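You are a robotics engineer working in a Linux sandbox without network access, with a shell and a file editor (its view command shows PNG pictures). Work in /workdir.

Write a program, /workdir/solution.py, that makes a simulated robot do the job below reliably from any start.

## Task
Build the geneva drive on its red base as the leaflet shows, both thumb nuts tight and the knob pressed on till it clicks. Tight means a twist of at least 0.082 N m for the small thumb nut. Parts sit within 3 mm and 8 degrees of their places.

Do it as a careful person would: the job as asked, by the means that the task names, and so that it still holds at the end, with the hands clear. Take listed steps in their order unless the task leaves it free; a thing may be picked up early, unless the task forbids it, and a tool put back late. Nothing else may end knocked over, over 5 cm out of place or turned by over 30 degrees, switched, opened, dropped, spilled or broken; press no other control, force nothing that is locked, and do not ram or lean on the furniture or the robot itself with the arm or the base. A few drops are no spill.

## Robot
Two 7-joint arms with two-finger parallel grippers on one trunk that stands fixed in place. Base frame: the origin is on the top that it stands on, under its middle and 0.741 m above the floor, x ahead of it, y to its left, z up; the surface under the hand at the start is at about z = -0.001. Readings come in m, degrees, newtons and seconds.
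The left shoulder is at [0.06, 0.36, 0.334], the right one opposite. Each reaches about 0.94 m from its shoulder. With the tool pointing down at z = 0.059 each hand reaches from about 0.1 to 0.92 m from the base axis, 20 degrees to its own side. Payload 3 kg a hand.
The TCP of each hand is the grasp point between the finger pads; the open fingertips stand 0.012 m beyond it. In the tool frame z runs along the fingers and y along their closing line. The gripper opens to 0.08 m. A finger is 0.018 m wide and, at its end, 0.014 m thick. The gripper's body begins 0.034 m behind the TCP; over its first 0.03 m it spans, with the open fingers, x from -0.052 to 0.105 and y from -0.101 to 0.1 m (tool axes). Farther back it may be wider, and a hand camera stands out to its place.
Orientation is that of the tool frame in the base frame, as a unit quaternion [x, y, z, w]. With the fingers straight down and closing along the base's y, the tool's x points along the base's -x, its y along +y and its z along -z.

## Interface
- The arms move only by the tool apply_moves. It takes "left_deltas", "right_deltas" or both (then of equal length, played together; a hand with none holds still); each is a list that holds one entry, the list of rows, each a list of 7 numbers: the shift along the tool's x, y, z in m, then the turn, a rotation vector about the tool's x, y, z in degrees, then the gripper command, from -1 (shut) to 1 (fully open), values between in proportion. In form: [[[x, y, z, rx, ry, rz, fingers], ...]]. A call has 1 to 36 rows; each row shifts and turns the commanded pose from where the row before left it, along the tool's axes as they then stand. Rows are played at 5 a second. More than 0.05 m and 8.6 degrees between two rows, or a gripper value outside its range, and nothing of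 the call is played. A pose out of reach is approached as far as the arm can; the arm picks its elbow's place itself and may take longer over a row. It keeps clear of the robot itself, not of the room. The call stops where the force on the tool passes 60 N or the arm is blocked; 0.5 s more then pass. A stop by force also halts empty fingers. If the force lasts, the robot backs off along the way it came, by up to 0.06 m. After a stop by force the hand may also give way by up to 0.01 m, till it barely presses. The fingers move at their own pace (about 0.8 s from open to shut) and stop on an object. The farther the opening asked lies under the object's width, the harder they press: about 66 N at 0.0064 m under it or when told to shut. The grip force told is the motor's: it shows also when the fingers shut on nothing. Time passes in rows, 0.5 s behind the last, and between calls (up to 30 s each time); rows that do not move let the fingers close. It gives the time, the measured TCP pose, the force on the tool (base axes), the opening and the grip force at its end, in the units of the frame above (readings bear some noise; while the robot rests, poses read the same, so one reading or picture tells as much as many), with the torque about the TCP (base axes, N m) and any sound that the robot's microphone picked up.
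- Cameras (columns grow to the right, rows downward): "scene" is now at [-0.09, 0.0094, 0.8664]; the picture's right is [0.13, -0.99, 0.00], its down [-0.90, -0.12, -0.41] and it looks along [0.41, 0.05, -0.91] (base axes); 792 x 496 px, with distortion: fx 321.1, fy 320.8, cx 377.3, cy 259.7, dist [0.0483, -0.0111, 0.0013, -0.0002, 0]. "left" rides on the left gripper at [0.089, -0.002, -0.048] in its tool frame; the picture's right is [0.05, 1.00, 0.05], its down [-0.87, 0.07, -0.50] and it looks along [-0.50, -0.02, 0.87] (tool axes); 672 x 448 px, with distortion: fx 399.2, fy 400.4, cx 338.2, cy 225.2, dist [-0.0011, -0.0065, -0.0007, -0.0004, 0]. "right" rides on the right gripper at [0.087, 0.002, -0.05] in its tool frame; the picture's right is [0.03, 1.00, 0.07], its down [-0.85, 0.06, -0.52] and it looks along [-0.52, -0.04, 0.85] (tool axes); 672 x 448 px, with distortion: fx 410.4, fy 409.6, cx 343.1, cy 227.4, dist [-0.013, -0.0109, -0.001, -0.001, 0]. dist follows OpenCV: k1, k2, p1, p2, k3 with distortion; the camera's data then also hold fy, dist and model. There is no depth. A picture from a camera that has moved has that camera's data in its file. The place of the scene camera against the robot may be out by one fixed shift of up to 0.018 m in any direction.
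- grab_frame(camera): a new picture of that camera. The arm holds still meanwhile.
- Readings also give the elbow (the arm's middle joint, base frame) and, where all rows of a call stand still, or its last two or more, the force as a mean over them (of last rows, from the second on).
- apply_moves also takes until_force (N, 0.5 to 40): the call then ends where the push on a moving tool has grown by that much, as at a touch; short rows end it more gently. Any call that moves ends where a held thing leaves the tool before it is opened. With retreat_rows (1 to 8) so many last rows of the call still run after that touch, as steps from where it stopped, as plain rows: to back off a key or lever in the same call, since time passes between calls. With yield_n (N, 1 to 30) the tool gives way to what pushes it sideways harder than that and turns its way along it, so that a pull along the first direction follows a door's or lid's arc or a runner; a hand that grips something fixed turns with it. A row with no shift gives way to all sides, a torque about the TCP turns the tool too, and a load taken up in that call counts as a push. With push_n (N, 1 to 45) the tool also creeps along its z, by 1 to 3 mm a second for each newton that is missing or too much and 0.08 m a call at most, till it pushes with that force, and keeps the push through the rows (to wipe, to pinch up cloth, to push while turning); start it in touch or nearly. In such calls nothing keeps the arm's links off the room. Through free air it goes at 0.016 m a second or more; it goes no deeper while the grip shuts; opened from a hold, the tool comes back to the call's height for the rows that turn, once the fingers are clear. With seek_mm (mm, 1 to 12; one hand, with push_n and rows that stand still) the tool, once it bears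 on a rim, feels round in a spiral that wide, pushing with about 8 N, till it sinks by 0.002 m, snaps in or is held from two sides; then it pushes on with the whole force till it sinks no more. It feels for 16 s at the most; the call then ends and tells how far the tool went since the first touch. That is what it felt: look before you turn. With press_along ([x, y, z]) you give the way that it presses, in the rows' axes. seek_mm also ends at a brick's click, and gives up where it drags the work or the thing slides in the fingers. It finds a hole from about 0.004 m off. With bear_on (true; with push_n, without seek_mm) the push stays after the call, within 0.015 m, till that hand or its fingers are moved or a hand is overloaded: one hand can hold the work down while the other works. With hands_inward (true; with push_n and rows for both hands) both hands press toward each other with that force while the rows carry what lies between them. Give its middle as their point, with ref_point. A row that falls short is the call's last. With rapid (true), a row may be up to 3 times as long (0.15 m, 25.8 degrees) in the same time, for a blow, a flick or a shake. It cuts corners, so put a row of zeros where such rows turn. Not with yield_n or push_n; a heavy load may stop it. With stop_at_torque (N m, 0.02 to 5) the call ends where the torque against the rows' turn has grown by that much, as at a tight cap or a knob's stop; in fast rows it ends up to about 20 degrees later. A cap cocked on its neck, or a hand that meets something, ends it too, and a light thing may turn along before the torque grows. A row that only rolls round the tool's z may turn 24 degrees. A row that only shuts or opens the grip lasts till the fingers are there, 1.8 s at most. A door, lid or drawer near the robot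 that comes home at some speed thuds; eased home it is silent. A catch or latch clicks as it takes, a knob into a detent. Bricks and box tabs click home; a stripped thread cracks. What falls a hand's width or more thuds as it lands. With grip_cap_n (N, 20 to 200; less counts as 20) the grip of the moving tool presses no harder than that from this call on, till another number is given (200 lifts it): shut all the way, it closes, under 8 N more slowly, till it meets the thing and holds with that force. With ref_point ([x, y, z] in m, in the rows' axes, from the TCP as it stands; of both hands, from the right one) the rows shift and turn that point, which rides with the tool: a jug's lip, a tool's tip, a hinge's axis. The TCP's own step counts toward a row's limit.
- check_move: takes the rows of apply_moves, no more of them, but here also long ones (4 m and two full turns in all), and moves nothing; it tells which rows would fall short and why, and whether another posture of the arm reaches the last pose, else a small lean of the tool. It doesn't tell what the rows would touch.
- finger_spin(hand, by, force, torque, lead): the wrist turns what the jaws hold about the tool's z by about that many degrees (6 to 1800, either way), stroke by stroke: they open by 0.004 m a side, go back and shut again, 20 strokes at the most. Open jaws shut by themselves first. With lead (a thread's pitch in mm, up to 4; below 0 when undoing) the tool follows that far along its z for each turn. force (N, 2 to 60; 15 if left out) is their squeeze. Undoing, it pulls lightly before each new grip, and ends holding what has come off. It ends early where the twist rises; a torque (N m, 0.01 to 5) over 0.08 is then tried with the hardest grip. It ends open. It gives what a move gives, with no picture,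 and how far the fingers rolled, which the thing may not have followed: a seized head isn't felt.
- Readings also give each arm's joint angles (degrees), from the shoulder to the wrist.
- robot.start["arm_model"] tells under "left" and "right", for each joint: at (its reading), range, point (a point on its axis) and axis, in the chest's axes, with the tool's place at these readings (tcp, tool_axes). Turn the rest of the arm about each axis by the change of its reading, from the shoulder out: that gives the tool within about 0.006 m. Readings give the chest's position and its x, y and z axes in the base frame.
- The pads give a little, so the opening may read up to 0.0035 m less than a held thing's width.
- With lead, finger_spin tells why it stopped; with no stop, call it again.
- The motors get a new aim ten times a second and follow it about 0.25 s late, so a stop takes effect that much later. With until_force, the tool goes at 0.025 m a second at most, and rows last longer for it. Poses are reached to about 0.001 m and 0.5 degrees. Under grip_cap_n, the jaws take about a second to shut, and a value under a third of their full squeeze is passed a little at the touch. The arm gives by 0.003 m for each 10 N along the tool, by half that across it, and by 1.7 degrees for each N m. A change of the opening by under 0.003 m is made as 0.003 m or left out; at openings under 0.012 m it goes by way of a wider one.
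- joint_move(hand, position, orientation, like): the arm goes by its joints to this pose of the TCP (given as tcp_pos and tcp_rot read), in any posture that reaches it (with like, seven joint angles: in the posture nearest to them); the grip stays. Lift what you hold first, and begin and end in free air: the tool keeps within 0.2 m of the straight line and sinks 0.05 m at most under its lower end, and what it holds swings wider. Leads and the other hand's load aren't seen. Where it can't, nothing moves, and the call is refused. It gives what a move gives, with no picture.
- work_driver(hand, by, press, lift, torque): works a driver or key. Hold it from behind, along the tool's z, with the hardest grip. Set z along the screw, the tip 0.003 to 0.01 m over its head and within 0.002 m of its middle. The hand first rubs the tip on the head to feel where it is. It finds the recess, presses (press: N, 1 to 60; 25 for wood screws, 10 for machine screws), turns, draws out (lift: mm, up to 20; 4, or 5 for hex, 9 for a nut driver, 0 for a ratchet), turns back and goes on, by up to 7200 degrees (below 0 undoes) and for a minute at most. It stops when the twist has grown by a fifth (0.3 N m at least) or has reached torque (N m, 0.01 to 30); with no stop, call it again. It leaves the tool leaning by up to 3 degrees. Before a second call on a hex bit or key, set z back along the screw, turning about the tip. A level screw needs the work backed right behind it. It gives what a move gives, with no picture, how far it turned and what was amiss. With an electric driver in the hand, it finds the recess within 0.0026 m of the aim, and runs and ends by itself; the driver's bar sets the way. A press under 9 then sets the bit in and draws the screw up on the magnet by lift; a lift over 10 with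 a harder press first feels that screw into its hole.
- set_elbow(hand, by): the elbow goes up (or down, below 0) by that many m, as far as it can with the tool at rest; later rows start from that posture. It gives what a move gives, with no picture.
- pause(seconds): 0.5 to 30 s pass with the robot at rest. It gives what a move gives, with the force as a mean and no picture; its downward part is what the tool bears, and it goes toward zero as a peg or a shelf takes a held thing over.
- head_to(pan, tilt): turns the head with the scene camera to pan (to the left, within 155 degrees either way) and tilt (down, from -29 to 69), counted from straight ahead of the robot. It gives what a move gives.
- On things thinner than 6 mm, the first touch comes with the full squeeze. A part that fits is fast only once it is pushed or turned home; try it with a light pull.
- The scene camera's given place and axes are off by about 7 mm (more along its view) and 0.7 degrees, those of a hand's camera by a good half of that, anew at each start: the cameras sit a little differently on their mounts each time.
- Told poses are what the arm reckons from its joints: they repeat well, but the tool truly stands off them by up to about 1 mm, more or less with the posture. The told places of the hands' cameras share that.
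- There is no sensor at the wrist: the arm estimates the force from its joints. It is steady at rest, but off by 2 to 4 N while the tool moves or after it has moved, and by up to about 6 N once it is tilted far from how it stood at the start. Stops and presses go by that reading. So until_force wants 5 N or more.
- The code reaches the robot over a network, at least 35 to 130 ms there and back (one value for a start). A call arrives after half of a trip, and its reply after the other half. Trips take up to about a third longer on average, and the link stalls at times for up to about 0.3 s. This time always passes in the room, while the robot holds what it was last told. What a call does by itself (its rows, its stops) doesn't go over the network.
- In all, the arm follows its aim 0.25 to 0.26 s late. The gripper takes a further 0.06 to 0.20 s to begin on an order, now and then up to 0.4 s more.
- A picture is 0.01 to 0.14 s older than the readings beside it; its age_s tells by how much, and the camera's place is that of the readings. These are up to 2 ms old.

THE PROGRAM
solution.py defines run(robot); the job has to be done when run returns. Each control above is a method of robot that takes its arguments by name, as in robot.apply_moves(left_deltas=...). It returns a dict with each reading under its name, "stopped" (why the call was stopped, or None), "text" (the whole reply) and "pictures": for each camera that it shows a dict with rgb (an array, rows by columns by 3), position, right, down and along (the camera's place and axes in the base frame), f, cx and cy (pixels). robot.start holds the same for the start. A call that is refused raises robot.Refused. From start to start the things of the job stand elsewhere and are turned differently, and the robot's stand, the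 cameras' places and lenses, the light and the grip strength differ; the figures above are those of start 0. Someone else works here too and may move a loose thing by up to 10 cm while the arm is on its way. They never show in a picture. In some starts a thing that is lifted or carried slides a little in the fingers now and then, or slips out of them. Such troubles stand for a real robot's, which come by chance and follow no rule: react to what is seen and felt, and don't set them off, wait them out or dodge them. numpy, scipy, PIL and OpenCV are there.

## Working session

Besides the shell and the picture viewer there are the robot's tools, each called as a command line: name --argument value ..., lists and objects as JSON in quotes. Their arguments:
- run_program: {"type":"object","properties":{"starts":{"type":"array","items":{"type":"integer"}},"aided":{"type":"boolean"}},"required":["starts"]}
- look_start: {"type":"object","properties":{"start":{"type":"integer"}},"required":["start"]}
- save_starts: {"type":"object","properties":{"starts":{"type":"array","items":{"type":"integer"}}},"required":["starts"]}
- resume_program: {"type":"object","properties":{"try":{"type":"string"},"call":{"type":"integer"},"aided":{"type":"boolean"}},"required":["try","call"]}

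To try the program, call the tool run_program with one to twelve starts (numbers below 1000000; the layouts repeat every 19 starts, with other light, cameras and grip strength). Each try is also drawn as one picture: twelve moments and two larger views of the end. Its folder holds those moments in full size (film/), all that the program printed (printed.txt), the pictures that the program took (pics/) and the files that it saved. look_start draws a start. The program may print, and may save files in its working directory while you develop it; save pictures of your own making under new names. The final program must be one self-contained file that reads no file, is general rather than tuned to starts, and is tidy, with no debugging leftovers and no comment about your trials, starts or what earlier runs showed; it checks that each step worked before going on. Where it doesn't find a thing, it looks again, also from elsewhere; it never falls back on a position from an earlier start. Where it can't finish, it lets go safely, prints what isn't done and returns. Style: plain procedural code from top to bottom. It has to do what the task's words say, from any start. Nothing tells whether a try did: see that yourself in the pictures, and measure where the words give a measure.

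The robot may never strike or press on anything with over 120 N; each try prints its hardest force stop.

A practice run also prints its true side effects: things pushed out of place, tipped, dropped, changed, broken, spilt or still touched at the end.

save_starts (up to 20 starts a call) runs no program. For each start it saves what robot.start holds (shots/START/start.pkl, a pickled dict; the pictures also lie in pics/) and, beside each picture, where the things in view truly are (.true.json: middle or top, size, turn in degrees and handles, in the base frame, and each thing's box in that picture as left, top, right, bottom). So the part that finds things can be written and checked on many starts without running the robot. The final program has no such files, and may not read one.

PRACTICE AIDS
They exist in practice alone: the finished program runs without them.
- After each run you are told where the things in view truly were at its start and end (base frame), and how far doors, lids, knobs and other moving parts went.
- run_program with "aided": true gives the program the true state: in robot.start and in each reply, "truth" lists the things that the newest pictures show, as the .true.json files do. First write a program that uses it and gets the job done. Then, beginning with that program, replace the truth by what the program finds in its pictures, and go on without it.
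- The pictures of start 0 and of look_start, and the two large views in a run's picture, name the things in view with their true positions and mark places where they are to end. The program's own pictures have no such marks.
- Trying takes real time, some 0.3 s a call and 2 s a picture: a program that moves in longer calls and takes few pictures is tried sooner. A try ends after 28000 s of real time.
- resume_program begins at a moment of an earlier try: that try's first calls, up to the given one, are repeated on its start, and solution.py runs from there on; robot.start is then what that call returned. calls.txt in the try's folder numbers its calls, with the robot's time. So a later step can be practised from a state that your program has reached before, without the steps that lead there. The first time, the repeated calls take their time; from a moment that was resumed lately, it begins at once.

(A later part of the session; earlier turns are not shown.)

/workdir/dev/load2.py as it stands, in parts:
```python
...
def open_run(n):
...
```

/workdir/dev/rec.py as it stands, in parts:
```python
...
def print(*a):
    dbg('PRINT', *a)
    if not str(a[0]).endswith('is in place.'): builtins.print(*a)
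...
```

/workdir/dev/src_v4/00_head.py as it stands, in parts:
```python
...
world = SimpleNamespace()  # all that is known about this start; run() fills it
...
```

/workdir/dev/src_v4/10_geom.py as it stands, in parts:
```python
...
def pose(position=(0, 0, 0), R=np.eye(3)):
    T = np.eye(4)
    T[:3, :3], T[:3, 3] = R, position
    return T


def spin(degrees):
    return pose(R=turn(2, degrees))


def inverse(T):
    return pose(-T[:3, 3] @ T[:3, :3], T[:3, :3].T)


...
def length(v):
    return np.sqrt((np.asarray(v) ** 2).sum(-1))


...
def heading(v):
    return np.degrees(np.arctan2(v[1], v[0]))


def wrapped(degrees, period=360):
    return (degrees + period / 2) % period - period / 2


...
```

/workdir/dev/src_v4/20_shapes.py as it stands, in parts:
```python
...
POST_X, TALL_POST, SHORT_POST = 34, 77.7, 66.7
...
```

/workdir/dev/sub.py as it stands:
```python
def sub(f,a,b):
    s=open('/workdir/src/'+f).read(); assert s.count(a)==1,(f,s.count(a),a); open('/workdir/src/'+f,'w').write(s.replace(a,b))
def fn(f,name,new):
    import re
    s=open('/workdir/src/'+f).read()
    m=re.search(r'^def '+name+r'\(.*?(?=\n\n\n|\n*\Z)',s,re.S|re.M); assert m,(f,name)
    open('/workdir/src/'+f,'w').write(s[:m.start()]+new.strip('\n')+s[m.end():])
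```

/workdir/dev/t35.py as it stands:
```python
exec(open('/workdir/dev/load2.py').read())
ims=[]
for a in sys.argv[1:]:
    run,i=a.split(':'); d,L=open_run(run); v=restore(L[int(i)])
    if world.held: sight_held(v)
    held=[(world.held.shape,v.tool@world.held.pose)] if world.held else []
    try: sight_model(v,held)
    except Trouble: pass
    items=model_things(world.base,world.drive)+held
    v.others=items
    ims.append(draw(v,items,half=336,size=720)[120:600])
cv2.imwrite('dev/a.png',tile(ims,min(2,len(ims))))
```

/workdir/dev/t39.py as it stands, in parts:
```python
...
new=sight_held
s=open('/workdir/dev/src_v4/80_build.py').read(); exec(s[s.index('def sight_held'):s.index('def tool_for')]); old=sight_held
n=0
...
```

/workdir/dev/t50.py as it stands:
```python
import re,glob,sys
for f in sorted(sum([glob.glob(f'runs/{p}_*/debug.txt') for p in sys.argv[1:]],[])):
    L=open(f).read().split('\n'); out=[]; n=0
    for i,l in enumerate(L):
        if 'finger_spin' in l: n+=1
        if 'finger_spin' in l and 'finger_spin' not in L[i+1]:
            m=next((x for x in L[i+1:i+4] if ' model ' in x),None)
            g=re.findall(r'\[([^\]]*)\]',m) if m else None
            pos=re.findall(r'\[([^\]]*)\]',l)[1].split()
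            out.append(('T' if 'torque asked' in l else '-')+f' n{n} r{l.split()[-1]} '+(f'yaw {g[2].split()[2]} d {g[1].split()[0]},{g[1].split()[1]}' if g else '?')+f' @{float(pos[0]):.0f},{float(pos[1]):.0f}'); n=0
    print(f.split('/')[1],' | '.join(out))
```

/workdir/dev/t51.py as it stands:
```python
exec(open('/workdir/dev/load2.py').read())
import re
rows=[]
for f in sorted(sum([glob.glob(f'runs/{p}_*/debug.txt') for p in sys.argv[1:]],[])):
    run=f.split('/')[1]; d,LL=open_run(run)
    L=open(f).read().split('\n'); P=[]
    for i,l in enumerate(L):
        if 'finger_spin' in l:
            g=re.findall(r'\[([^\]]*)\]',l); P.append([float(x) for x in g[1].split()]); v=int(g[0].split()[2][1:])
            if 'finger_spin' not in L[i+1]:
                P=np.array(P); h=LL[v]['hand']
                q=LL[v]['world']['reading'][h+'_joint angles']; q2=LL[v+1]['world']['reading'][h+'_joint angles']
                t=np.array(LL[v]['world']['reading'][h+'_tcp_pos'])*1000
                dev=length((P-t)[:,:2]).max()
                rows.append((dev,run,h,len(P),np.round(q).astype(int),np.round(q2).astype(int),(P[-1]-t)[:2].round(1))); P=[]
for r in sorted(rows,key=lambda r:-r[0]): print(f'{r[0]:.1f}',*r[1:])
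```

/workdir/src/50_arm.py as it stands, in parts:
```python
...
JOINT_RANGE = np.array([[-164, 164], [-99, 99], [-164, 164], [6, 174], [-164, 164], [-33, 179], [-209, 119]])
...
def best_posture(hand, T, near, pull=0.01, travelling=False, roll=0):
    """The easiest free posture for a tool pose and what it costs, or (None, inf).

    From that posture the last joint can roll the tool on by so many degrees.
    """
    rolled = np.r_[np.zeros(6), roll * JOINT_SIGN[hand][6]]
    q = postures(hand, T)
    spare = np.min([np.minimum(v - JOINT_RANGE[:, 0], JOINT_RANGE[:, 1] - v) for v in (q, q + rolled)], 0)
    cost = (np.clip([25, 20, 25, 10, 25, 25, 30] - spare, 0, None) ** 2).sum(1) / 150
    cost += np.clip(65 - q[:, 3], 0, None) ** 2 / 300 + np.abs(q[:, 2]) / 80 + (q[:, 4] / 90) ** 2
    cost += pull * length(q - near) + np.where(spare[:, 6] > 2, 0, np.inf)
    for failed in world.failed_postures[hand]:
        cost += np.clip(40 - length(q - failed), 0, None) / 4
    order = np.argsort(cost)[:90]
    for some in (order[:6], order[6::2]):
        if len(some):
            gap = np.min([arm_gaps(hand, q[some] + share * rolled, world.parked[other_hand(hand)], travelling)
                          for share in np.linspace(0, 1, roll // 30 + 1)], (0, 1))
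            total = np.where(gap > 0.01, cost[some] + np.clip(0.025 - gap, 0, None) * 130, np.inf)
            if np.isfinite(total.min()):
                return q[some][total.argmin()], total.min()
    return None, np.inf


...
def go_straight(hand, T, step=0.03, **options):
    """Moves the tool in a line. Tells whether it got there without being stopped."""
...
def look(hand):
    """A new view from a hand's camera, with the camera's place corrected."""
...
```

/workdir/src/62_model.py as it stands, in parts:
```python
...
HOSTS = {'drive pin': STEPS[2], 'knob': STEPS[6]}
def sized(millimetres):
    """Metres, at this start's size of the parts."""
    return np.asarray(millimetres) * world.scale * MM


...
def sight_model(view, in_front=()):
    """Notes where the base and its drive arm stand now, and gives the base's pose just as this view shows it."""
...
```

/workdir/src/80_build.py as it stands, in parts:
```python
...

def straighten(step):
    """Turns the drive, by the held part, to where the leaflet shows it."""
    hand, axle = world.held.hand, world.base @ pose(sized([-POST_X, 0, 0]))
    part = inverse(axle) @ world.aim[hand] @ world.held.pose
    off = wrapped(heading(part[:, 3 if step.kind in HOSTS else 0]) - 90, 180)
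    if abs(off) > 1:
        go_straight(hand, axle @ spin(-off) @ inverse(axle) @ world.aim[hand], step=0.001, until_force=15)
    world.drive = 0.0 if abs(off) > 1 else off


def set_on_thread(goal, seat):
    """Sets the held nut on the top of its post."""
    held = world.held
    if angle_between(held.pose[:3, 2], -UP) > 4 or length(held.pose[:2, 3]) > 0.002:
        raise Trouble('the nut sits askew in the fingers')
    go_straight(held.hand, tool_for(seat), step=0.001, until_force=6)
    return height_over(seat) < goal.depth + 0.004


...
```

```bash
cd /workdir && grep -h -c "slipped" runs/0*/debug.txt | sort | uniq -c; for f in $(grep -l "slipped" runs/0*/debug.txt); do echo "== $f"; grep -B3 -A4 "EXC.*slipped" $f | grep -v "PRINT\|take share" | cut -c1-220; done
```

```text
     46 0
      9 2
      1 4
      1 6
== runs/015_start78/debug.txt
[167 t244 v44] take star wheel left tilt 15 w 24.1 cost 4.4 [  58.   32.   16.  124.  -19.   12. -181.]
[177 t259 v45]    taken gap 23.099999999999998
[178 t260 v45] EXC joint_move the star wheel slipped out of the fingers stopped (left hand): the held thing left the tool; the commanded pose is now the measured one None
[186 t267 v49] survey [ 0.28 -0.21  0.11] [('crank', [352.0, -226.0, 13.0], 788), ('star wheel', [291.0, -218.0, 13.0], 1392), ('nut', [293.0, -266.0, 11.0], 125), ('knob', [369.0, -330.0, 13.0], 86), ('nut', [234.0, -14
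[190 t277 v51] close star wheel ('star wheel', array([ 291.2 , -218.5 ,   13.62]), 'lean', 0, 'share', 0.72, 0.76, 2)
[190 t277 v51] take star wheel left tilt 0 w 24.1 cost 0.7 [  66.   34.    3.  111.   -2.   35. -171.]
== runs/022_start89/debug.txt
[190 t286 v48] close star wheel ('star wheel', array([ 257.02, -274.36,   22.56]), 'lean', 0, 'weight', 1672)
[190 t286 v48] take star wheel left tilt 0 w 25.8 cost 1.4 [ 30.  54.  51.  97. -50.  54.  -9.]
[198 t297 v49] EXC apply_moves the star wheel slipped out of the fingers stopped in row 5 (left hand): the held thing left the tool; the commanded pose is now the measured one None
[206 t305 v53] survey [ 0.26 -0.27  0.08] [('drive pin', [527.0, -225.0, 3.0], 21), ('nut', [413.0, -200.0, 20.0], 350), ('knob', [425.0, -290.0, 22.0], 164), ('crank', [343.0, -311.0, 23.0], 468), ('star wheel', [257.0,
[211 t313 v55] close star wheel ('star wheel', array([ 256.57, -274.09,   22.5 ]), 'lean', 0, 'weight', 2648)
[211 t313 v55] take star wheel left tilt 0 w 25.8 cost 1.3 [ 30.  54.  51.  97. -50.  54.  73.]
== runs/023_start102/debug.txt
[59 t94 v20]    taken gap 21.8
[59 t94 v20] set_down [0.35 0.4  0.01] 15
[61 t98 v20] EXC joint_move the short collar slipped out of the fingers stopped (left hand): the held thing left the tool; the commanded pose is now the measured one thud
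[70 t106 v24] survey [0.31 0.48 0.12] [('lock cam', [454.0, 382.0, 20.0], 1082), ('tall collar', [224.0, 319.0, 9.0], 433), ('drive arm', [286.0, 259.0, 30.0], 859), ('short collar', [253.0, 513.0, 3.0], 403)]
[76 t118 v26] close short collar ('short collar', array([253.36, 513.03,   3.1 ]), 'lean', 0, 'weight', 293)
[76 t118 v26] take short collar left tilt 15 w 23.4 cost 3.2 [-41.  -6.   3. 171.   4.  30.   3.]
== runs/023_start104/debug.txt
[55 t81 v19] close short collar ('short collar', array([389.36, 308.3 ,  17.95]), 'lean', 0, 'weight', 423)
[55 t81 v19] take short collar right tilt 0 w 25.5 cost 0.6 [65. 53. -2. 74.  2. 53. 83.]
[63 t91 v20] EXC apply_moves the short collar slipped out of the fingers stopped in row 4 (right hand): the held thing left the tool; the commanded pose is now the measured one None
[71 t102 v24] survey [0.39 0.31 0.08] [('tall collar', [228.0, 302.0, 24.0], 353), ('drive arm', [318.0, 160.0, 33.0], 998), ('drive pin', [262.0, 139.0, 24.0], 81), ('lock cam', [394.0, 232.0, 23.0], 1668), ('short coll
[76 t110 v26] close short collar ('short collar', array([389.33, 308.27,  17.72]), 'lean', 0, 'weight', 355)
[76 t110 v26] take short collar right tilt 0 w 25.5 cost 0.7 [  63.   53.    1.   74.   -1.   53. -165.]
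== runs/023_start93/debug.txt
[133 t196 v38] close drive arm ('drive arm', array([317.75, 311.83,  23.52]), 'lean', 0, 'weight', 643)
[133 t196 v38] take drive arm right tilt 0 w 26.7 cost 0.9 [ 52.  51.  23.  83. -23.  50. -81.]
[141 t208 v39] EXC apply_moves the drive arm slipped out of the fingers stopped in row 5 (right hand): the held thing left the tool; the commanded pose is now the measured one None
[152 t224 v43] survey [0.3  0.32 0.08] [('tall collar', [277.0, 79.0, -3.0], 16), ('tall collar', [263.0, 81.0, -2.0], 19), ('lock cam', [264.0, 376.0, 14.0], 1312), ('drive arm', [312.0, 314.0, 23.0], 747), ('nut', [317
[160 t240 v45] close drive arm ('drive arm', array([311.72, 313.75,  23.31]), 'lean', 0, 'weight', 451)
[160 t240 v45] take drive arm right tilt 0 w 26.7 cost 1.0 [ 51.  52.  26.  83. -26.  51. -79.]
--
[249 t382 v60] close star wheel ('star wheel', array([ 336.32, -151.18,   13.34]), 'lean', 0, 'weight', 2384)
[249 t382 v60] take star wheel left tilt 0 w 24.4 cost 0.6 [ 62.  28.  -0. 120.   0.  31. -15.]
[257 t393 v61] EXC apply_moves the star wheel slipped out of the fingers stopped in row 4 (left hand): the held thing left the tool; the commanded pose is now the measured one None
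[265 t400 v65] survey [ 0.34 -0.15  0.07] [('nut', [204.0, -270.0, 3.0], 314), ('knob', [445.0, -285.0, 13.0], 146), ('drive pin', [524.0, -193.0, -5.0], 11), ('tall collar', [277.0, 79.0, -3.0], 16), ('tall collar', [26
[270 t412 v67] close star wheel ('star wheel', array([ 335.97, -151.3 ,   13.18]), 'lean', 0, 'weight', 2325)
[270 t412 v67] take star wheel left tilt 0 w 24.4 cost 0.6 [ 60.  28.   1. 120.  -1.  31.   1.]
[278 t423 v68] EXC apply_moves the star wheel slipped out of the fingers stopped in row 5 (left hand): the held thing left the tool; the commanded pose is now the measured one None
[286 t431 v72] survey [ 0.34 -0.15  0.08] [('nut', [204.0, -270.0, 3.0], 314), ('knob', [445.0, -285.0, 13.0], 146), ('drive pin', [524.0, -193.0, -5.0], 11), ('tall collar', [277.0, 79.0, -3.0], 16), ('tall collar', [26
[291 t442 v74] close star wheel ('star wheel', array([ 334.99, -150.88,   13.25]), 'lean', 0, 'weight', 2376)
[291 t442 v74] take star wheel left tilt 0 w 24.4 cost 0.6 [ 62.  28.  -1. 120.   1.  31.  -1.]
== runs/028_start102/debug.txt
[308 t640 v63] take nut left tilt 0 w 25.2 cost 0.7 [  61.   54.   -2.   73.    2.   53. -177.]
[315 t648 v64]    taken gap 23.8
[316 t650 v64] EXC apply_moves the nut slipped out of the fingers stopped in row 5 (left hand): the held thing left the tool; the commanded pose is now the measured one None
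[320 t653 v66]     model 0.66 2622 [ 0.05 -0.24 -0.14] [ 0.05  0.02 -0.04] drive -0.8
[320 t653 v66]     on_post nut None
[322 t656 v67]     model 0.69 2782 [-0.48  0.06  0.07] [ 0.09 -0.01  0.03] drive -0.2
== runs/028_start99/debug.txt
[407 t998 v69] take knob right tilt -45 w 17.4 cost 6.7 [ 31.   8.   5. 156. -63.  49. -21.]
[419 t1018 v70]    taken gap 16.5
[421 t1020 v70] EXC joint_move the knob slipped out of the fingers stopped (right hand): the held thing left the tool; the commanded pose is now the measured one None
[425 t1024 v72]     model 0.69 2811 [-0.38  0.12  0.18] [-0.03  0.01  0.29] drive 0.6
[425 t1024 v72]     on_post knob None
[427 t1026 v73]     model 0.69 3095 [-0.28  0.01 -0.09] [0.06 0.1  0.04] drive 0.2
== runs/031_start112/debug.txt
[230 t346 v54] take nut left tilt 0 w 26.3 cost 3.3 [-64.  23.  67. 156. 122. -25.  41.]
[240 t360 v55]    taken gap 25.8
[242 t363 v55] EXC joint_move the nut slipped out of the fingers stopped (left hand): the held thing left the tool; the commanded pose is now the measured one thud
[247 t368 v57]     model 0.69 2767 [ 0.06 -0.23 -0.01] [-0.02 -0.13 -0.11] drive 1.2
[247 t368 v57]     on_post nut None
[249 t371 v58]     model 0.74 3139 [ 0.09  0.22 -0.24] [ 0.   -0.11  0.1 ] drive 0.3
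== runs/032_start120/debug.txt
[246 t371 v50]    taken gap 5.1000000000000005
[246 t371 v50] set_down [ 0.38 -0.33  0.01] 0
[247 t372 v50] EXC apply_moves the crank slipped out of the fingers stopped in row 5 (left hand): the held thing left the tool; the commanded pose is now the measured one None
[255 t378 v54] survey [ 0.37 -0.18  0.09] [('nut', [206.0, -371.0, 17.0], 269), ('crank', [382.0, -195.0, 18.0], 350), ('short collar', [255.0, 23.0, 3.0], 26), ('knob', [418.0, -235.0, 18.0], 95)]
[260 t388 v56] close crank ('crank', array([ 370.87, -201.34,   18.51]), 'lean', 0, 'weight', 239)
[260 t388 v56] take crank left tilt 0 w 24.5 cost 0.8 [  61.   39.   -1.  101.    1.   40. -159.]
--
[436 t988 v84] take knob left tilt -45 w 18.6 cost 6.1 [ 69.  44.   1.  94. -58.  54. -55.]
[444 t999 v85]    taken gap 17.9
[445 t1000 v85] EXC apply_moves the knob slipped out of the fingers stopped in row 5 (left hand): the held thing left the tool; the commanded pose is now the measured one None
[449 t1004 v87]     model 0.7 2917 [-0.21  0.74  0.41] [0.09 0.11 0.01] drive 1.0
[449 t1004 v87]     on_post knob None
[451 t1006 v88]     model 0.63 2352 [ 0.26 -0.38  0.4 ] [ 0.02 -0.07 -0.02] drive 1.4
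== runs/032_start121/debug.txt
[106 t164 v28] take tall collar right tilt -15 w 21.4 cost 2.8 [ 34.  64.  53.  84. -38.  59. -87.]
[113 t175 v29]    taken gap 21.0
[114 t176 v29] EXC apply_moves the tall collar slipped out of the fingers stopped in row 5 (right hand): the held thing left the tool; the commanded pose is now the measured one None
[120 t181 v31]     model 0.79 1972 [ 0.04 -0.56 -0.02] [-0.05  0.02 -0.38] drive 0.0
[120 t181 v31]     on_post tall collar None
[122 t183 v32]     model 0.74 1829 [-0.1  -0.12  0.25] [-0.07 -0.05 -0.02] drive 0.0
== runs/032_start122/debug.txt
[399 t904 v76] take knob left tilt -45 w 16.9 cost 6.7 [ -3.  10.  -1. 152.  45.  55.  19.]
[406 t914 v77]    taken gap 16.1
[409 t920 v77] EXC joint_move the knob slipped out of the fingers stopped (left hand): the held thing left the tool; the commanded pose is now the measured one thud
[412 t921 v79]     model 0.66 2783 [0.32 0.06 0.11] [ 0.05 -0.1   0.03] drive 0.2
[412 t921 v79]     on_post knob None
[414 t924 v80]     model 0.6 2402 [-0.21 -0.03 -0.24] [ 0.13 -0.08 -0.07] drive 0.5
```

```bash
cd /workdir && cp -r src dev/src_v5 && python3 - <<'E'
exec(open('dev/sub.py').read())
sub('50_arm.py', """    cost += pull * length(q - near) + np.where(spare[:, 6] > 2, 0, np.inf)
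""", """    cost += pull * length(q - near) + np.where(spare[:, 6] > 2, 0, np.inf)
    if roll:
        cost += np.abs(q[:, 6] + 0.6 * rolled[6] - JOINT_RANGE[6].mean()) / 60
""")
fn('80_build.py','straighten','''
def straighten(step):
    """Turns the drive, by the held part, till the camera shows it standing as in the leaflet."""
    held, axle = world.held, world.base @ pose(sized([-POST_X, 0, 0]))
    part = inverse(axle) @ world.aim[held.hand] @ held.pose
    world.drive = wrapped(heading(part[:, 3 if step.kind in HOSTS else 0]) - 90, 180)
    for _ in range(4):
        if abs(world.drive) < 1:
            return
        back = axle @ spin(-world.drive) @ inverse(axle)
        go_straight(held.hand, back @ world.aim[held.hand], step=0.001, until_force=15)
        world.drive = 0.0
        view = look(held.hand)
        try:
            sight_model(view, [(held.shape, view.tool @ held.pose)])
        except Trouble:
            return
''')
E
dev/mk.sh rec
```

```text
2100 solution.py
```

run_program --starts '[200,201,202,203,204,205,206,207,208,209]'

```text
start 200: the program ran to its end; ended at 1075 s after 476 calls; force stops 0; side effects: none; picture: runs/034_start200/film.png
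truly, at the start (base frame, m): model base middle [0.245, -0.003, 0.033], turned 173.0 degrees; short collar middle [0.374, 0.224, 0.013], turned -85.0 degrees; tall collar middle [0.209, 0.229, 0.019], turned -80.0 degrees; drive arm middle [0.234, 0.415, 0.022], turned -58.0 degrees; drive pin middle [0.272, 0.166, 0.008], turned -156.0 degrees; lock cam middle [0.318, 0.294, 0.018], turned 66.0 degrees; star wheel middle [0.223, -0.17, 0.017], turned -20.0 degrees; blue crank middle [0.192, -0.284, 0.012], turned -104.0 degrees; small thumb nut middle [0.388, -0.155, 0.016], turned 58.0 degrees; small thumb nut middle [0.332, -0.295, 0.016], turned 72.0 degrees; crank knob middle [0.252, -0.276, 0.016], turned -163.0 degrees; geneva drive leaflet middle [0.563, 0.009, 0.128], turned -89.0 degrees; star board middle [0.309, -0.245, 0.002], turned -88.0 degrees
truly, at the end (base frame, m): model base middle [0.244, -0.003, 0.033], turned 172.0 degrees; drive arm middle [0.274, -0.02, 0.04], turned -98.0 degrees; drive pin middle [0.27, -0.053, 0.035], turned -173.0 degrees; lock cam middle [0.277, -0.002, 0.041], turned -98.0 degrees; star wheel middle [0.211, 0.001, 0.041], turned -97.0 degrees; blue crank middle [0.279, 0.012, 0.061], turned -97.0 degrees; small thumb nut middle [0.211, 0.001, 0.06], turned 72.0 degrees; small thumb nut middle [0.276, -0.007, 0.07], turned -71.0 degrees; crank knob middle [0.281, 0.034, 0.075], turned 123.0 degrees
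the short collar is no longer where it was
The geneva drive is built.

start 201: the program ran to its end; ended at 956 s after 449 calls; force stops 0; side effects: none; picture: runs/034_start201/film.png
truly, at the start (base frame, m): model base middle [0.24, 0.114, 0.035], turned 169.0 degrees; short collar middle [0.441, 0.394, 0.014], turned 154.0 degrees; tall collar middle [0.295, -0.189, 0.019], turned 107.0 degrees; drive arm middle [0.434, 0.448, 0.028], turned 169.0 degrees; drive pin middle [0.243, 0.346, 0.008], turned 153.0 degrees; lock cam middle [0.328, -0.114, 0.019], turned -153.0 degrees; star wheel middle [0.305, 0.434, 0.018], turned -158.0 degrees; blue crank middle [0.401, 0.317, 0.018], turned 159.0 degrees; small thumb nut middle [0.151, -0.242, 0.016], turned 55.0 degrees; small thumb nut middle [0.224, -0.051, 0.016], turned 125.0 degrees; crank knob middle [0.26, -0.075, 0.017], turned 68.0 degrees; geneva drive leaflet middle [0.545, 0.036, 0.128], turned -110.0 degrees; star board middle [0.362, 0.365, 0.001], turned -89.0 degrees
truly, at the end (base frame, m): model base middle [0.24, 0.113, 0.035], turned 169.0 degrees; drive arm middle [0.271, 0.093, 0.042], turned -103.0 degrees; drive pin middle [0.263, 0.058, 0.037], turned 90.0 degrees; lock cam middle [0.275, 0.111, 0.043], turned -103.0 degrees; star wheel middle [0.205, 0.12, 0.044], turned 169.0 degrees; blue crank middle [0.279, 0.126, 0.065], turned -105.0 degrees; small thumb nut middle [0.274, 0.106, 0.075], turned -118.0 degrees; small thumb nut middle [0.205, 0.119, 0.063], turned 45.0 degrees; crank knob middle [0.285, 0.148, 0.08], turned 54.0 degrees
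The geneva drive is built.

start 202: the program ran to its end; ended at 983 s after 414 calls; force stops 0; side effects: none; picture: runs/034_start202/film.png
truly, at the start (base frame, m): model base middle [0.344, -0.047, 0.032], turned 19.0 degrees; short collar middle [0.467, -0.361, 0.01], turned 151.0 degrees; tall collar middle [0.447, 0.143, 0.015], turned 56.0 degrees; drive arm middle [0.212, 0.198, 0.025], turned -87.0 degrees; drive pin middle [0.426, 0.281, 0.017], turned 86.0 degrees; lock cam middle [0.331, 0.184, 0.015], turned -91.0 degrees; star wheel middle [0.311, -0.306, 0.014], turned -46.0 degrees; blue crank middle [0.373, -0.38, 0.014], turned -26.0 degrees; small thumb nut middle [0.405, -0.425, 0.012], turned -168.0 degrees; small thumb nut middle [0.27, 0.201, 0.012], turned 54.0 degrees; crank knob middle [0.325, -0.403, 0.013], turned -87.0 degrees; geneva drive leaflet middle [0.607, 0.016, 0.123], turned -81.0 degrees; star board middle [0.391, -0.328, -0.003], turned -94.0 degrees; cam board middle [0.327, 0.222, -0.003], turned -88.0 degrees
truly, at the end (base frame, m): model base middle [0.344, -0.048, 0.032], turned 19.0 degrees; tall collar middle [0.379, -0.037, 0.018], turned 62.0 degrees; drive arm middle [0.305, -0.047, 0.04], turned 109.0 degrees; drive pin middle [0.293, -0.011, 0.034], turned 50.0 degrees; lock cam middle [0.312, -0.065, 0.041], turned 110.0 degrees; star wheel middle [0.379, -0.037, 0.041], turned 19.0 degrees; blue crank middle [0.317, -0.08, 0.063], turned 109.0 degrees; small thumb nut middle [0.31, -0.06, 0.073], turned -15.0 degrees; small thumb nut middle [0.379, -0.036, 0.061], turned -43.0 degrees; crank knob middle [0.324, -0.103, 0.078], turned 58.0 degrees
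the crank is no longer where it was
The geneva drive is built.

start 203: the program ran to its end; ended at 1008 s after 453 calls; force stops 0; side effects: none; picture: runs/034_start203/film.png
truly, at the start (base frame, m): model base middle [0.297, -0.087, 0.041], turned -146.0 degrees; short collar middle [0.297, -0.358, 0.019], turned -106.0 degrees; tall collar middle [0.233, 0.292, 0.024], turned 41.0 degrees; drive arm middle [0.327, 0.117, 0.034], turned 51.0 degrees; drive pin middle [0.358, 0.339, 0.013], turned -42.0 degrees; lock cam middle [0.333, 0.264, 0.024], turned 51.0 degrees; star wheel middle [0.257, -0.275, 0.023], turned 138.0 degrees; blue crank middle [0.344, -0.312, 0.023], turned -166.0 degrees; small thumb nut middle [0.257, 0.156, 0.021], turned 96.0 degrees; small thumb nut middle [0.412, -0.2, 0.021], turned -102.0 degrees; crank knob middle [0.425, -0.289, 0.022], turned 32.0 degrees; geneva drive leaflet middle [0.609, -0.017, 0.132], turned -90.0 degrees; cam board middle [0.328, 0.212, 0.006], turned -86.0 degrees; star board middle [0.339, -0.291, 0.006], turned -76.0 degrees
truly, at the end (base frame, m): model base middle [0.297, -0.087, 0.041], turned -146.0 degrees; tall collar middle [0.267, -0.107, 0.027], turned -2.0 degrees; drive arm middle [0.335, -0.078, 0.049], turned -57.0 degrees; drive pin middle [0.356, -0.11, 0.043], turned -80.0 degrees; lock cam middle [0.324, -0.061, 0.05], turned -57.0 degrees; star wheel middle [0.267, -0.107, 0.05], turned 125.0 degrees; blue crank middle [0.316, -0.048, 0.072], turned -55.0 degrees; small thumb nut middle [0.328, -0.066, 0.083], turned -23.0 degrees; small thumb nut middle [0.267, -0.107, 0.071], turned -177.0 degrees; crank knob middle [0.301, -0.028, 0.088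], turned 84.0 degrees
the tall collar is no longer where it was
The geneva drive is built.

start 204: the program ran to its end; ended at 1073 s after 454 calls; force stops 0; side effects: none; picture: runs/034_start204/film.png
truly, at the start (base frame, m): model base middle [0.282, -0.105, 0.029], turned -77.0 degrees; short collar middle [0.246, 0.154, 0.009], turned -40.0 degrees; tall collar middle [0.214, 0.197, 0.015], turned -3.0 degrees; drive arm middle [0.201, 0.284, 0.02], turned -109.0 degrees; drive pin middle [0.159, 0.085, 0.009], turned -14.0 degrees; lock cam middle [0.254, 0.101, 0.014], turned -9.0 degrees; star wheel middle [0.288, -0.307, 0.013], turned -97.0 degrees; blue crank middle [0.468, -0.363, 0.013], turned -7.0 degrees; small thumb nut middle [0.329, -0.446, 0.012], turned 145.0 degrees; small thumb nut middle [0.346, -0.246, 0.012], turned 102.0 degrees; crank knob middle [0.31, -0.395, 0.012], turned 53.0 degrees; geneva drive leaflet middle [0.563, -0.035, 0.125], turned -85.0 degrees; star board middle [0.348, -0.336, -0.002], turned -62.0 degrees; cam board middle [0.203, 0.167, -0.002], turned -68.0 degrees
truly, at the end (base frame, m): model base middle [0.281, -0.105, 0.029], turned -78.0 degrees; short collar middle [0.274, -0.073, 0.011], turned -60.0 degrees; drive arm middle [0.286, -0.07, 0.036], turned 11.0 degrees; drive pin middle [0.319, -0.064, 0.031], turned -69.0 degrees; lock cam middle [0.269, -0.074, 0.037], turned 12.0 degrees; star wheel middle [0.288, -0.136, 0.037], turned -78.0 degrees; blue crank middle [0.255, -0.077, 0.057], turned 12.0 degrees; small thumb nut middle [0.274, -0.073, 0.066], turned 11.0 degrees; small thumb nut middle [0.288, -0.136, 0.055], turned -146.0 degrees; crank knob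 middle [0.234, -0.081, 0.071], turned 36.0 degrees
The geneva drive is built.

start 205: the program ran to its end; ended at 898 s after 408 calls; force stops 0; side effects: none; picture: runs/034_start205/film.png
truly, at the start (base frame, m): model base middle [0.356, 0.058, 0.033], turned 34.0 degrees; short collar middle [0.3, 0.32, 0.011], turned 127.0 degrees; tall collar middle [0.468, 0.392, 0.017], turned -51.0 degrees; drive arm middle [0.424, 0.377, 0.026], turned -78.0 degrees; lock cam middle [0.492, 0.323, 0.016], turned 90.0 degrees; star wheel middle [0.319, -0.151, 0.015], turned 167.0 degrees; blue crank middle [0.419, -0.181, 0.015], turned -63.0 degrees; small thumb nut middle [0.392, -0.357, 0.014], turned -51.0 degrees; small thumb nut middle [0.2, -0.285, 0.014], turned -136.0 degrees; crank knob middle [0.411, -0.234, 0.015], turned 135.0 degrees; geneva drive leaflet middle [0.644, 0.1, 0.125], turned -100.0 degrees; cam board middle [0.389, 0.31, -0.001], turned -88.0 degrees; star board middle [0.312, -0.249, -0.001], turned -97.0 degrees
truly, at the end (base frame, m): model base middle [0.356, 0.057, 0.033], turned 33.0 degrees; tall collar middle [0.385, 0.077, 0.019], turned -91.0 degrees; drive arm middle [0.32, 0.049, 0.04], turned 123.0 degrees; drive pin middle [0.3, 0.08, 0.034], turned -125.0 degrees; lock cam middle [0.33, 0.033, 0.041], turned 123.0 degrees; star wheel middle [0.385, 0.077, 0.041], turned -147.0 degrees; blue crank middle [0.338, 0.021, 0.062], turned 122.0 degrees; small thumb nut middle [0.385, 0.077, 0.061], turned 55.0 degrees; small thumb nut middle [0.327, 0.038, 0.072], turned -178.0 degrees; crank knob middle [0.35, 0.001, 0.077], turned 7.0 degrees
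the nut is no longer where it was
The geneva drive is built.

start 206: the program ran to its end; ended at 922 s after 439 calls; force stops 0; side effects: none; picture: runs/034_start206/film.png
truly, at the start (base frame, m): model base middle [0.29, 0.026, 0.029], turned 158.0 degrees; short collar middle [0.482, 0.17, 0.009], turned -132.0 degrees; tall collar middle [0.396, 0.208, 0.014], turned -35.0 degrees; drive arm middle [0.311, 0.218, 0.022], turned 149.0 degrees; drive pin middle [0.432, 0.382, 0.003], turned -9.0 degrees; lock cam middle [0.518, 0.257, 0.014], turned -164.0 degrees; star wheel middle [0.264, -0.166, 0.013], turned -69.0 degrees; blue crank middle [0.425, -0.17, 0.01], turned -131.0 degrees; small thumb nut middle [0.395, -0.238, 0.011], turned -150.0 degrees; small thumb nut middle [0.376, -0.317, 0.011], turned 147.0 degrees; crank knob middle [0.321, -0.269, 0.012], turned -63.0 degrees; cam board middle [0.415, 0.242, -0.003], turned -102.0 degrees; geneva drive leaflet middle [0.605, -0.024, 0.123], turned -104.0 degrees; star board middle [0.292, -0.25, -0.003], turned -100.0 degrees
truly, at the end (base frame, m): model base middle [0.29, 0.026, 0.029], turned 158.0 degrees; drive arm middle [0.316, 0.002, 0.036], turned -112.0 degrees; drive pin middle [0.303, -0.03, 0.031], turned -66.0 degrees; lock cam middle [0.323, 0.019, 0.037], turned -113.0 degrees; star wheel middle [0.259, 0.039, 0.037], turned -22.0 degrees; blue crank middle [0.328, 0.032, 0.058], turned -111.0 degrees; small thumb nut middle [0.321, 0.014, 0.067], turned 120.0 degrees; small thumb nut middle [0.258, 0.039, 0.056], turned -136.0 degrees; crank knob middle [0.337, 0.053, 0.072], turned 74.0 degrees
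the lock cam slipped out of the fingers
The geneva drive is built.

start 207: the program ran to its end; ended at 945 s after 425 calls; force stops 0; side effects: none; picture: runs/034_start207/film.png
truly, at the start (base frame, m): model base middle [0.348, 0.019, 0.03], turned 174.0 degrees; short collar middle [0.372, -0.274, 0.009], turned -120.0 degrees; tall collar middle [0.368, 0.365, 0.015], turned 162.0 degrees; drive arm middle [0.255, 0.304, 0.023], turned -16.0 degrees; lock cam middle [0.264, 0.376, 0.014], turned 110.0 degrees; star wheel middle [0.336, -0.151, 0.013], turned -84.0 degrees; blue crank middle [0.411, -0.164, 0.013], turned -74.0 degrees; small thumb nut middle [0.207, -0.269, 0.002], turned 21.0 degrees; small thumb nut middle [0.317, 0.408, 0.011], turned 10.0 degrees; crank knob middle [0.446, -0.285, 0.012], turned -38.0 degrees; geneva drive leaflet middle [0.62, 0.01, 0.123], turned -94.0 degrees; star board middle [0.348, -0.211, -0.003], turned -98.0 degrees; cam board middle [0.35, 0.347, -0.003], turned -86.0 degrees
truly, at the end (base frame, m): model base middle [0.348, 0.019, 0.03], turned 174.0 degrees; drive arm middle [0.381, 0.002, 0.038], turned -96.0 degrees; drive pin middle [0.377, -0.034, 0.032], turned 173.0 degrees; lock cam middle [0.383, 0.021, 0.039], turned -96.0 degrees; star wheel middle [0.313, 0.022, 0.039], turned -96.0 degrees; blue crank middle [0.384, 0.036, 0.06], turned -95.0 degrees; small thumb nut middle [0.313, 0.022, 0.058], turned 50.0 degrees; small thumb nut middle [0.382, 0.015, 0.07], turned 32.0 degrees; crank knob middle [0.386, 0.059, 0.075], turned 41.0 degrees
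The geneva drive is built.

start 208: the program ran to its end; ended at 1024 s after 431 calls; force stops 0; side effects: none; picture: runs/034_start208/film.png
truly, at the start (base frame, m): model base middle [0.267, 0.106, 0.033], turned -76.0 degrees; short collar middle [0.282, -0.086, 0.012], turned 10.0 degrees; tall collar middle [0.211, -0.235, 0.017], turned -21.0 degrees; drive arm middle [0.226, -0.162, 0.026], turned 59.0 degrees; drive pin middle [0.392, -0.258, 0.018], turned 126.0 degrees; lock cam middle [0.354, -0.121, 0.017], turned -118.0 degrees; star wheel middle [0.289, 0.389, 0.016], turned -12.0 degrees; blue crank middle [0.386, 0.426, 0.016], turned -14.0 degrees; small thumb nut middle [0.387, 0.379, 0.014], turned 71.0 degrees; small thumb nut middle [0.416, -0.199, 0.006], turned 86.0 degrees; crank knob middle [0.268, -0.268, 0.015], turned -33.0 degrees; geneva drive leaflet middle [0.583, 0.193, 0.126], turned -89.0 degrees; cam board middle [0.289, -0.173, -0.001], turned -95.0 degrees; star board middle [0.336, 0.356, -0.001], turned -95.0 degrees
truly, at the end (base frame, m): model base middle [0.268, 0.107, 0.033], turned -76.0 degrees; drive arm middle [0.273, 0.144, 0.041], turned 14.0 degrees; drive pin middle [0.308, 0.152, 0.035], turned 143.0 degrees; lock cam middle [0.254, 0.139, 0.042], turned 14.0 degrees; star wheel middle [0.276, 0.073, 0.042], turned 13.0 degrees; blue crank middle [0.24, 0.135, 0.063], turned 15.0 degrees; small thumb nut middle [0.259, 0.141, 0.073], turned -43.0 degrees; small thumb nut middle [0.276, 0.072, 0.061], turned -57.0 degrees; crank knob middle [0.217, 0.129, 0.078], turned 102.0 degrees
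The geneva drive is built.

start 209: the program ran to its end; ended at 1083 s after 484 calls; force stops 0; side effects: none; picture: runs/034_start209/film.png
truly, at the start (base frame, m): model base middle [0.27, 0.07, 0.039], turned -123.0 degrees; short collar middle [0.249, 0.401, 0.018], turned 180.0 degrees; tall collar middle [0.388, 0.424, 0.023], turned 64.0 degrees; drive arm middle [0.435, 0.403, 0.032], turned -82.0 degrees; drive pin middle [0.278, 0.475, 0.012], turned -114.0 degrees; lock cam middle [0.346, 0.235, 0.02], turned -67.0 degrees; star wheel middle [0.223, -0.088, 0.022], turned 3.0 degrees; blue crank middle [0.317, -0.162, 0.022], turned 92.0 degrees; small thumb nut middle [0.116, -0.136, 0.02], turned -13.0 degrees; small thumb nut middle [0.108, -0.204, 0.02], turned 107.0 degrees; crank knob middle [0.315, -0.342, 0.008], turned 164.0 degrees; geneva drive leaflet middle [0.524, -0.039, 0.132], turned -103.0 degrees; cam board middle [0.356, 0.352, 0.006], turned -78.0 degrees
truly, at the end (base frame, m): model base middle [0.271, 0.07, 0.039], turned -123.0 degrees; tall collar middle [0.252, 0.041, 0.025], turned -61.0 degrees; drive arm middle [0.301, 0.091, 0.046], turned -33.0 degrees; drive pin middle [0.331, 0.072, 0.041], turned 171.0 degrees; lock cam middle [0.285, 0.101, 0.047], turned -33.0 degrees; star wheel middle [0.252, 0.041, 0.047], turned -33.0 degrees; blue crank middle [0.273, 0.11, 0.068], turned -33.0 degrees; small thumb nut middle [0.252, 0.041, 0.067], turned -49.0 degrees; small thumb nut middle [0.29, 0.099, 0.078], turned -167.0 degrees; crank knob middle [0.253, 0.122, 0.083], turned -8.0 degrees
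joint_move was refused: it found no way there; nothing moved
The geneva drive is built.
```

```bash
cd /workdir && python3 dev/t50.py 034; python3 dev/t51.py 034 | head -12; tail -n 22 runs/034_start201/debug.txt | cut -c1-200; grep -c SWIVEL runs/034*/debug.txt; grep REFUSED runs/034*/debug.txt
```

```text
034_start200 T n16 r48.0 yaw 0.26 d 0.24,0.26 @278,-8 | T n15 r41.0 yaw -0.17 d 1.28,-0.69 @212,1
034_start201 T n13 r108.0 yaw -0.03 d 0.2,0.12 @274,107 | T n13 r108.0 yaw 0.34 d -0.09,0.59 @205,120
034_start202 T n18 r2.0 yaw 0.12 d -0.51,-0.06 @308,-59 | T n18 r2.0 yaw -0.19 d 0.11,-0.17 @379,-36
034_start203 T n14 r2.0 yaw -0.09 d 0.19,-0.14 @328,-66 | T n14 r17.0 yaw -0.11 d 0.35,-0.65 @267,-107
034_start204 T n17 r127.0 yaw -0.07 d 0.96,-1.89 @273,-73 | T n17 r118.0 yaw -1.21 d -0.8,1.04 @288,-136
034_start205 T n14 r2.0 yaw -0.17 d -0.1,0.04 @327,38 | T n13 r108.0 yaw 0.03 d 0.09,-0.33 @385,77
034_start206 T n13 r85.0 yaw 0.14 d 0.32,-0.62 @322,14 | T n13 r114.0 yaw -0.06 d 0.64,-0.01 @259,39
034_start207 T n12 r117.0 yaw 0.09 d 0.09,-0.04 @383,15 | T n12 r108.0 yaw -0.04 d 0.21,0.28 @313,23
034_start208 T n16 r108.0 yaw -0.01 d 0.39,0.32 @260,140 | T n16 r108.0 yaw -0.03 d -0.43,-0.28 @276,72
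034_start209 T n16 r118.0 yaw -0.1 d 0.3,0.3 @290,100 | T n16 r109.0 yaw 0.06 d 0.83,-0.23 @252,40
4.2 034_start200 left 15 [ 70   6  -3 157   1  17  29] [ 36  -2  32 158   3  23  10] [-2.3  1.2]
2.8 034_start201 left 13 [ 48  -5   2 168   1  17  52] [ 29 -11  24 168  12  22 -35] [-0.9  0.2]
2.8 034_start204 left 17 [ 68  24  -3 128   2  28  46] [ 36  22  28 128 -18  35  -7] [-0.5  0.1]
2.8 034_start205 left 13 [ 34  10   6 150  -4  20  46] [ 10   5  30 150  -5  26 -36] [-1.   0.7]
2.6 034_start201 right 13 [ 45  20  26 136 -19  27 -96] [ 37  16  35 137 -20  32 -12] [-1.3 -0.6]
2.5 034_start209 right 16 [  57   10    6  148   -4   22 -125] [ 23   7  40 148 -10  27 -32] [-0.2 -0.4]
2.3 034_start209 left 16 [ 57  -4  -9 165  -2  18  47] [ 26  -9  26 166  12  23 -50] [0.4 1.3]
2.2 034_start203 right 14 [  47    2    1  157    0   22 -137] [   5   -2   44  157    2   23 -126] [ 1.1 -0.3]
2.2 034_start208 left 16 [  2  19  55 146 145 -28  41] [-13  21  72 147 139 -32 -33] [-0.3  0.1]
2.2 034_start202 right 18 [  40   12    5  146   -3   22 -136] [ -11   14   53  146  -25   28 -117] [ 0.3 -0.6]
2.1 034_start202 right 18 [  58    3   -7  158    1   19 -134] [  -4   -1   55  159    0   21 -129] [-1.3 -0.7]
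2.0 034_start208 left 16 [ 56   2  -2 163   0  15  37] [ 17  -6  38 163  11  22 -58] [ 0.  -0.1]
[400 t887 v66] PRINT The nut is in place.
[406 t893 v68] close knob ('knob', array([260.4 , -75.07,  17.03]), 'lean', 88, 'weight', 184)
[406 t893 v68] take knob left tilt -58 w 18.6 cost 7.3 [102.  16. -36. 145. -83.  12. -53.]
[418 t912 v69]     take share 0.43 [ 0.83  0.42 -0.01]
[421 t916 v69]    taken gap 17.5
[428 t926 v70]     held [0.58, 0.58] [-0.08 -0.19 -0.43] [0.26 0.1  0.18] gap 17.5
[428 t926 v70]     model 0.55 2050 [ 0.38 -0.5   0.  ] [-0.   -0.08  0.19] drive -0.1
[429 t928 v70]     lower to [291.02 149.28  84.45]
[430 t932 v70]     apply_moves {'until_force': 7} [291.5 149.8  85.2] F [-0.7, -3.5, -0.1] stopped in row 17 (left hand): the force on the tool changed by as much as was asked; the   
[430 t932 v70]     lowered True [0.48 0.52 0.75]
[431 t934 v70]     apply_moves {'push_n': 12} [292.2 149.6  84.2] F [-2.0, -2.9, 11.3] None  
[432 t937 v70]     apply_moves {'push_n': 18} [293.  149.5  83.6] F [-2.2, 0.0, 17.9] None  
[433 t940 v70]     apply_moves {'push_n': 25} [293.2 149.4  82.7] F [-2.0, 1.9, 24.5] None snap 
[436 t942 v71]     model 0.54 1856 [-0.36  0.12  0.1 ] [ 0.2  -0.03 -0.01] drive 3.4
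[438 t944 v72]     model 0.56 1862 [ 0.11 -0.13 -0.1 ] [-0.08 -0.08 -0.01] drive 2.0
[440 t945 v73]     model 0.55 1808 [-0.03  0.07 -0.21] [-0.07 -0.09  0.01] drive 1.1
[442 t947 v74]     model 0.55 1772 [ 0.03 -0.07 -0.12] [-0.03 -0.09  0.  ] drive -0.3
[447 t952 v76]     model 0.57 2066 [-0.63  0.    0.01] [-0.15 -0.04  0.13] drive -1.6
[447 t952 v76]     on_post knob (0.4, -1.1)
[447 t952 v76] PRINT The knob is in place.
[447 t952 v76] PRINT The geneva drive is built.
[448 t956 v76] END cpu 52.81581993 MB 295 []
runs/034_start200/debug.txt:0
runs/034_start201/debug.txt:0
runs/034_start202/debug.txt:0
runs/034_start203/debug.txt:0
runs/034_start204/debug.txt:0
runs/034_start205/debug.txt:0
runs/034_start206/debug.txt:0
runs/034_start207/debug.txt:0
runs/034_start208/debug.txt:0
runs/034_start209/debug.txt:0
runs/034_start209/debug.txt:[379 t754 v69] REFUSED right [104.7, 5.9, -73.3, 160.9, -130.2, -24.8, -141.5] [89.5, -0.5, -45.9, 155.8, -81.8, -5.2, -137.8] [-31.5, -25.0, 1.4, 120.0, 0.3, 85.1, -75.2] [[ 95.19 124.31  71.08 197.49 131.63]]
```

```bash
cd /workdir && cat > dev/t52.py <<'E'
exec(open('/workdir/dev/load2.py').read())
import re
for f in sorted(glob.glob('runs/028_*/debug.txt')+glob.glob('runs/029_*/debug.txt')):
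    run=f.split('/')[1]; d,LL=open_run(run); out=[]
    for l in open(f):
        m=re.search(r' v(\d+)\]\s+model .* drive (\S+)',l)
        if m and LL[int(m[1])]['world']['built']>=7 and LL[int(m[1])]['truth']:
            x=LL[int(m[1])]; t=x['truth']; t=t if isinstance(t,list) else t.get('things',t)
            if isinstance(t,dict): t=sum([v if isinstance(v,list) else v['things'] for v in t.values()],[])
            y={a['name']:a['yaw'] for a in t}
            e=[wrapped(y[k]-y['model base']-90) if k in y else np.nan for k in ('drive arm','lock cam','blue crank')]
            out.append(f"{x['world']['built']}{'H' if x['world']['held'] else ''} {m[2]}/{e[0]:.0f},{e[1]:.0f},{e[2]:.0f}")
    print(run,' | '.join(out))
E
python3 dev/t52.py; python3 dev/t35.py 034_start201:71 034_start201:74 034_start201:75 034_start201:76
```

```text
028_start102 7H -0.1/-1,0,-1 | 7 -0.5/-1,0,-1 | 8 -0.8/-1,0,-1 | 8 -0.2/-1,0,-1 | 8H -0.6/-1,0,-1 | 8 -0.5/0,1,-1 | 8 -0.1/0,1,-1 | 8 -0.9/0,1,-1 | 8 0.3/0,1,-1 | 9H -0.9/0,1,-1 | 9 -1.0/-1,0,-1
028_start104 7H 1.3/1,1,1 | 7 -0.0/1,1,1 | 8H 2.5/1,1,1 | 8 1.6/1,1,1 | 9H 0.2/1,1,1 | 9 0.3/0,1,1
028_start105 7H 0.5/1,-1,0 | 7 -0.0/1,0,0 | 8H 1.3/1,0,0 | 8 1.1/1,0,0 | 8 0.3/1,0,0 | 8 1.0/1,0,0 | 8 0.7/1,0,1 | 8 0.8/1,0,1 | 9H 0.8/1,0,1 | 9H -7.0/-7,-8,-8 | 9H -6.8/-7,-8,-7 | 9 -5.6/-6,-7,-6 | 9 -5.7/-6,-7,-6 | 9H -5.6/-6,-7,-6 | 9 -5.5/-6,-7,-5
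028_start106 7H 0.2/-1,-1,-1 | 7 -1.0/0,0,0 | 8H 1.3/0,0,0 | 8 0.7/0,0,0 | 9H -0.8/0,0,0 | 9 -1.0/0,0,0
028_start90 7H 0.8/1,1,1 | 7 0.9/1,0,1 | 8H 0.3/1,0,1 | 8 0.8/1,1,1 | 8 0.7/1,1,1 | 8 0.5/1,1,1 | 8 0.8/0,0,0 | 8 0.6/0,0,0 | 8 0.5/0,0,0 | 8 0.8/0,0,0 | 8 0.7/0,0,0 | 8 0.6/0,0,0 | 8 0.7/0,0,0 | 8 0.7/0,0,0 | 9H 0.4/0,0,0 | 9 0.4/1,1,1
028_start92 7H 1.6/-1,0,0 | 7 0.1/0,0,0 | 8H 2.1/0,0,0 | 8 -0.2/-1,0,0 | 8 -0.4/-1,0,0 | 8 -0.3/-1,0,0 | 8 -0.2/0,1,0 | 8 0.8/0,0,0 | 9H 0.1/0,0,0 | 9 -0.8/0,0,0
028_start96 7H 0.7/1,0,0 | 7 0.4/1,1,1 | 8H 2.1/1,1,1 | 8 1.6/1,0,1 | 9H -0.2/1,0,1 | 9 0.3/1,0,0 | 9 0.6/1,0,0
028_start99 7H -0.6/0,1,1 | 7 -0.4/0,1,1 | 8H 0.5/0,1,1 | 8 0.2/0,1,1 | 9 0.6/0,1,1 | 9 0.2/0,1,1 | 9H 0.3/0,1,1 | 9 -4.1/1,1,1
```

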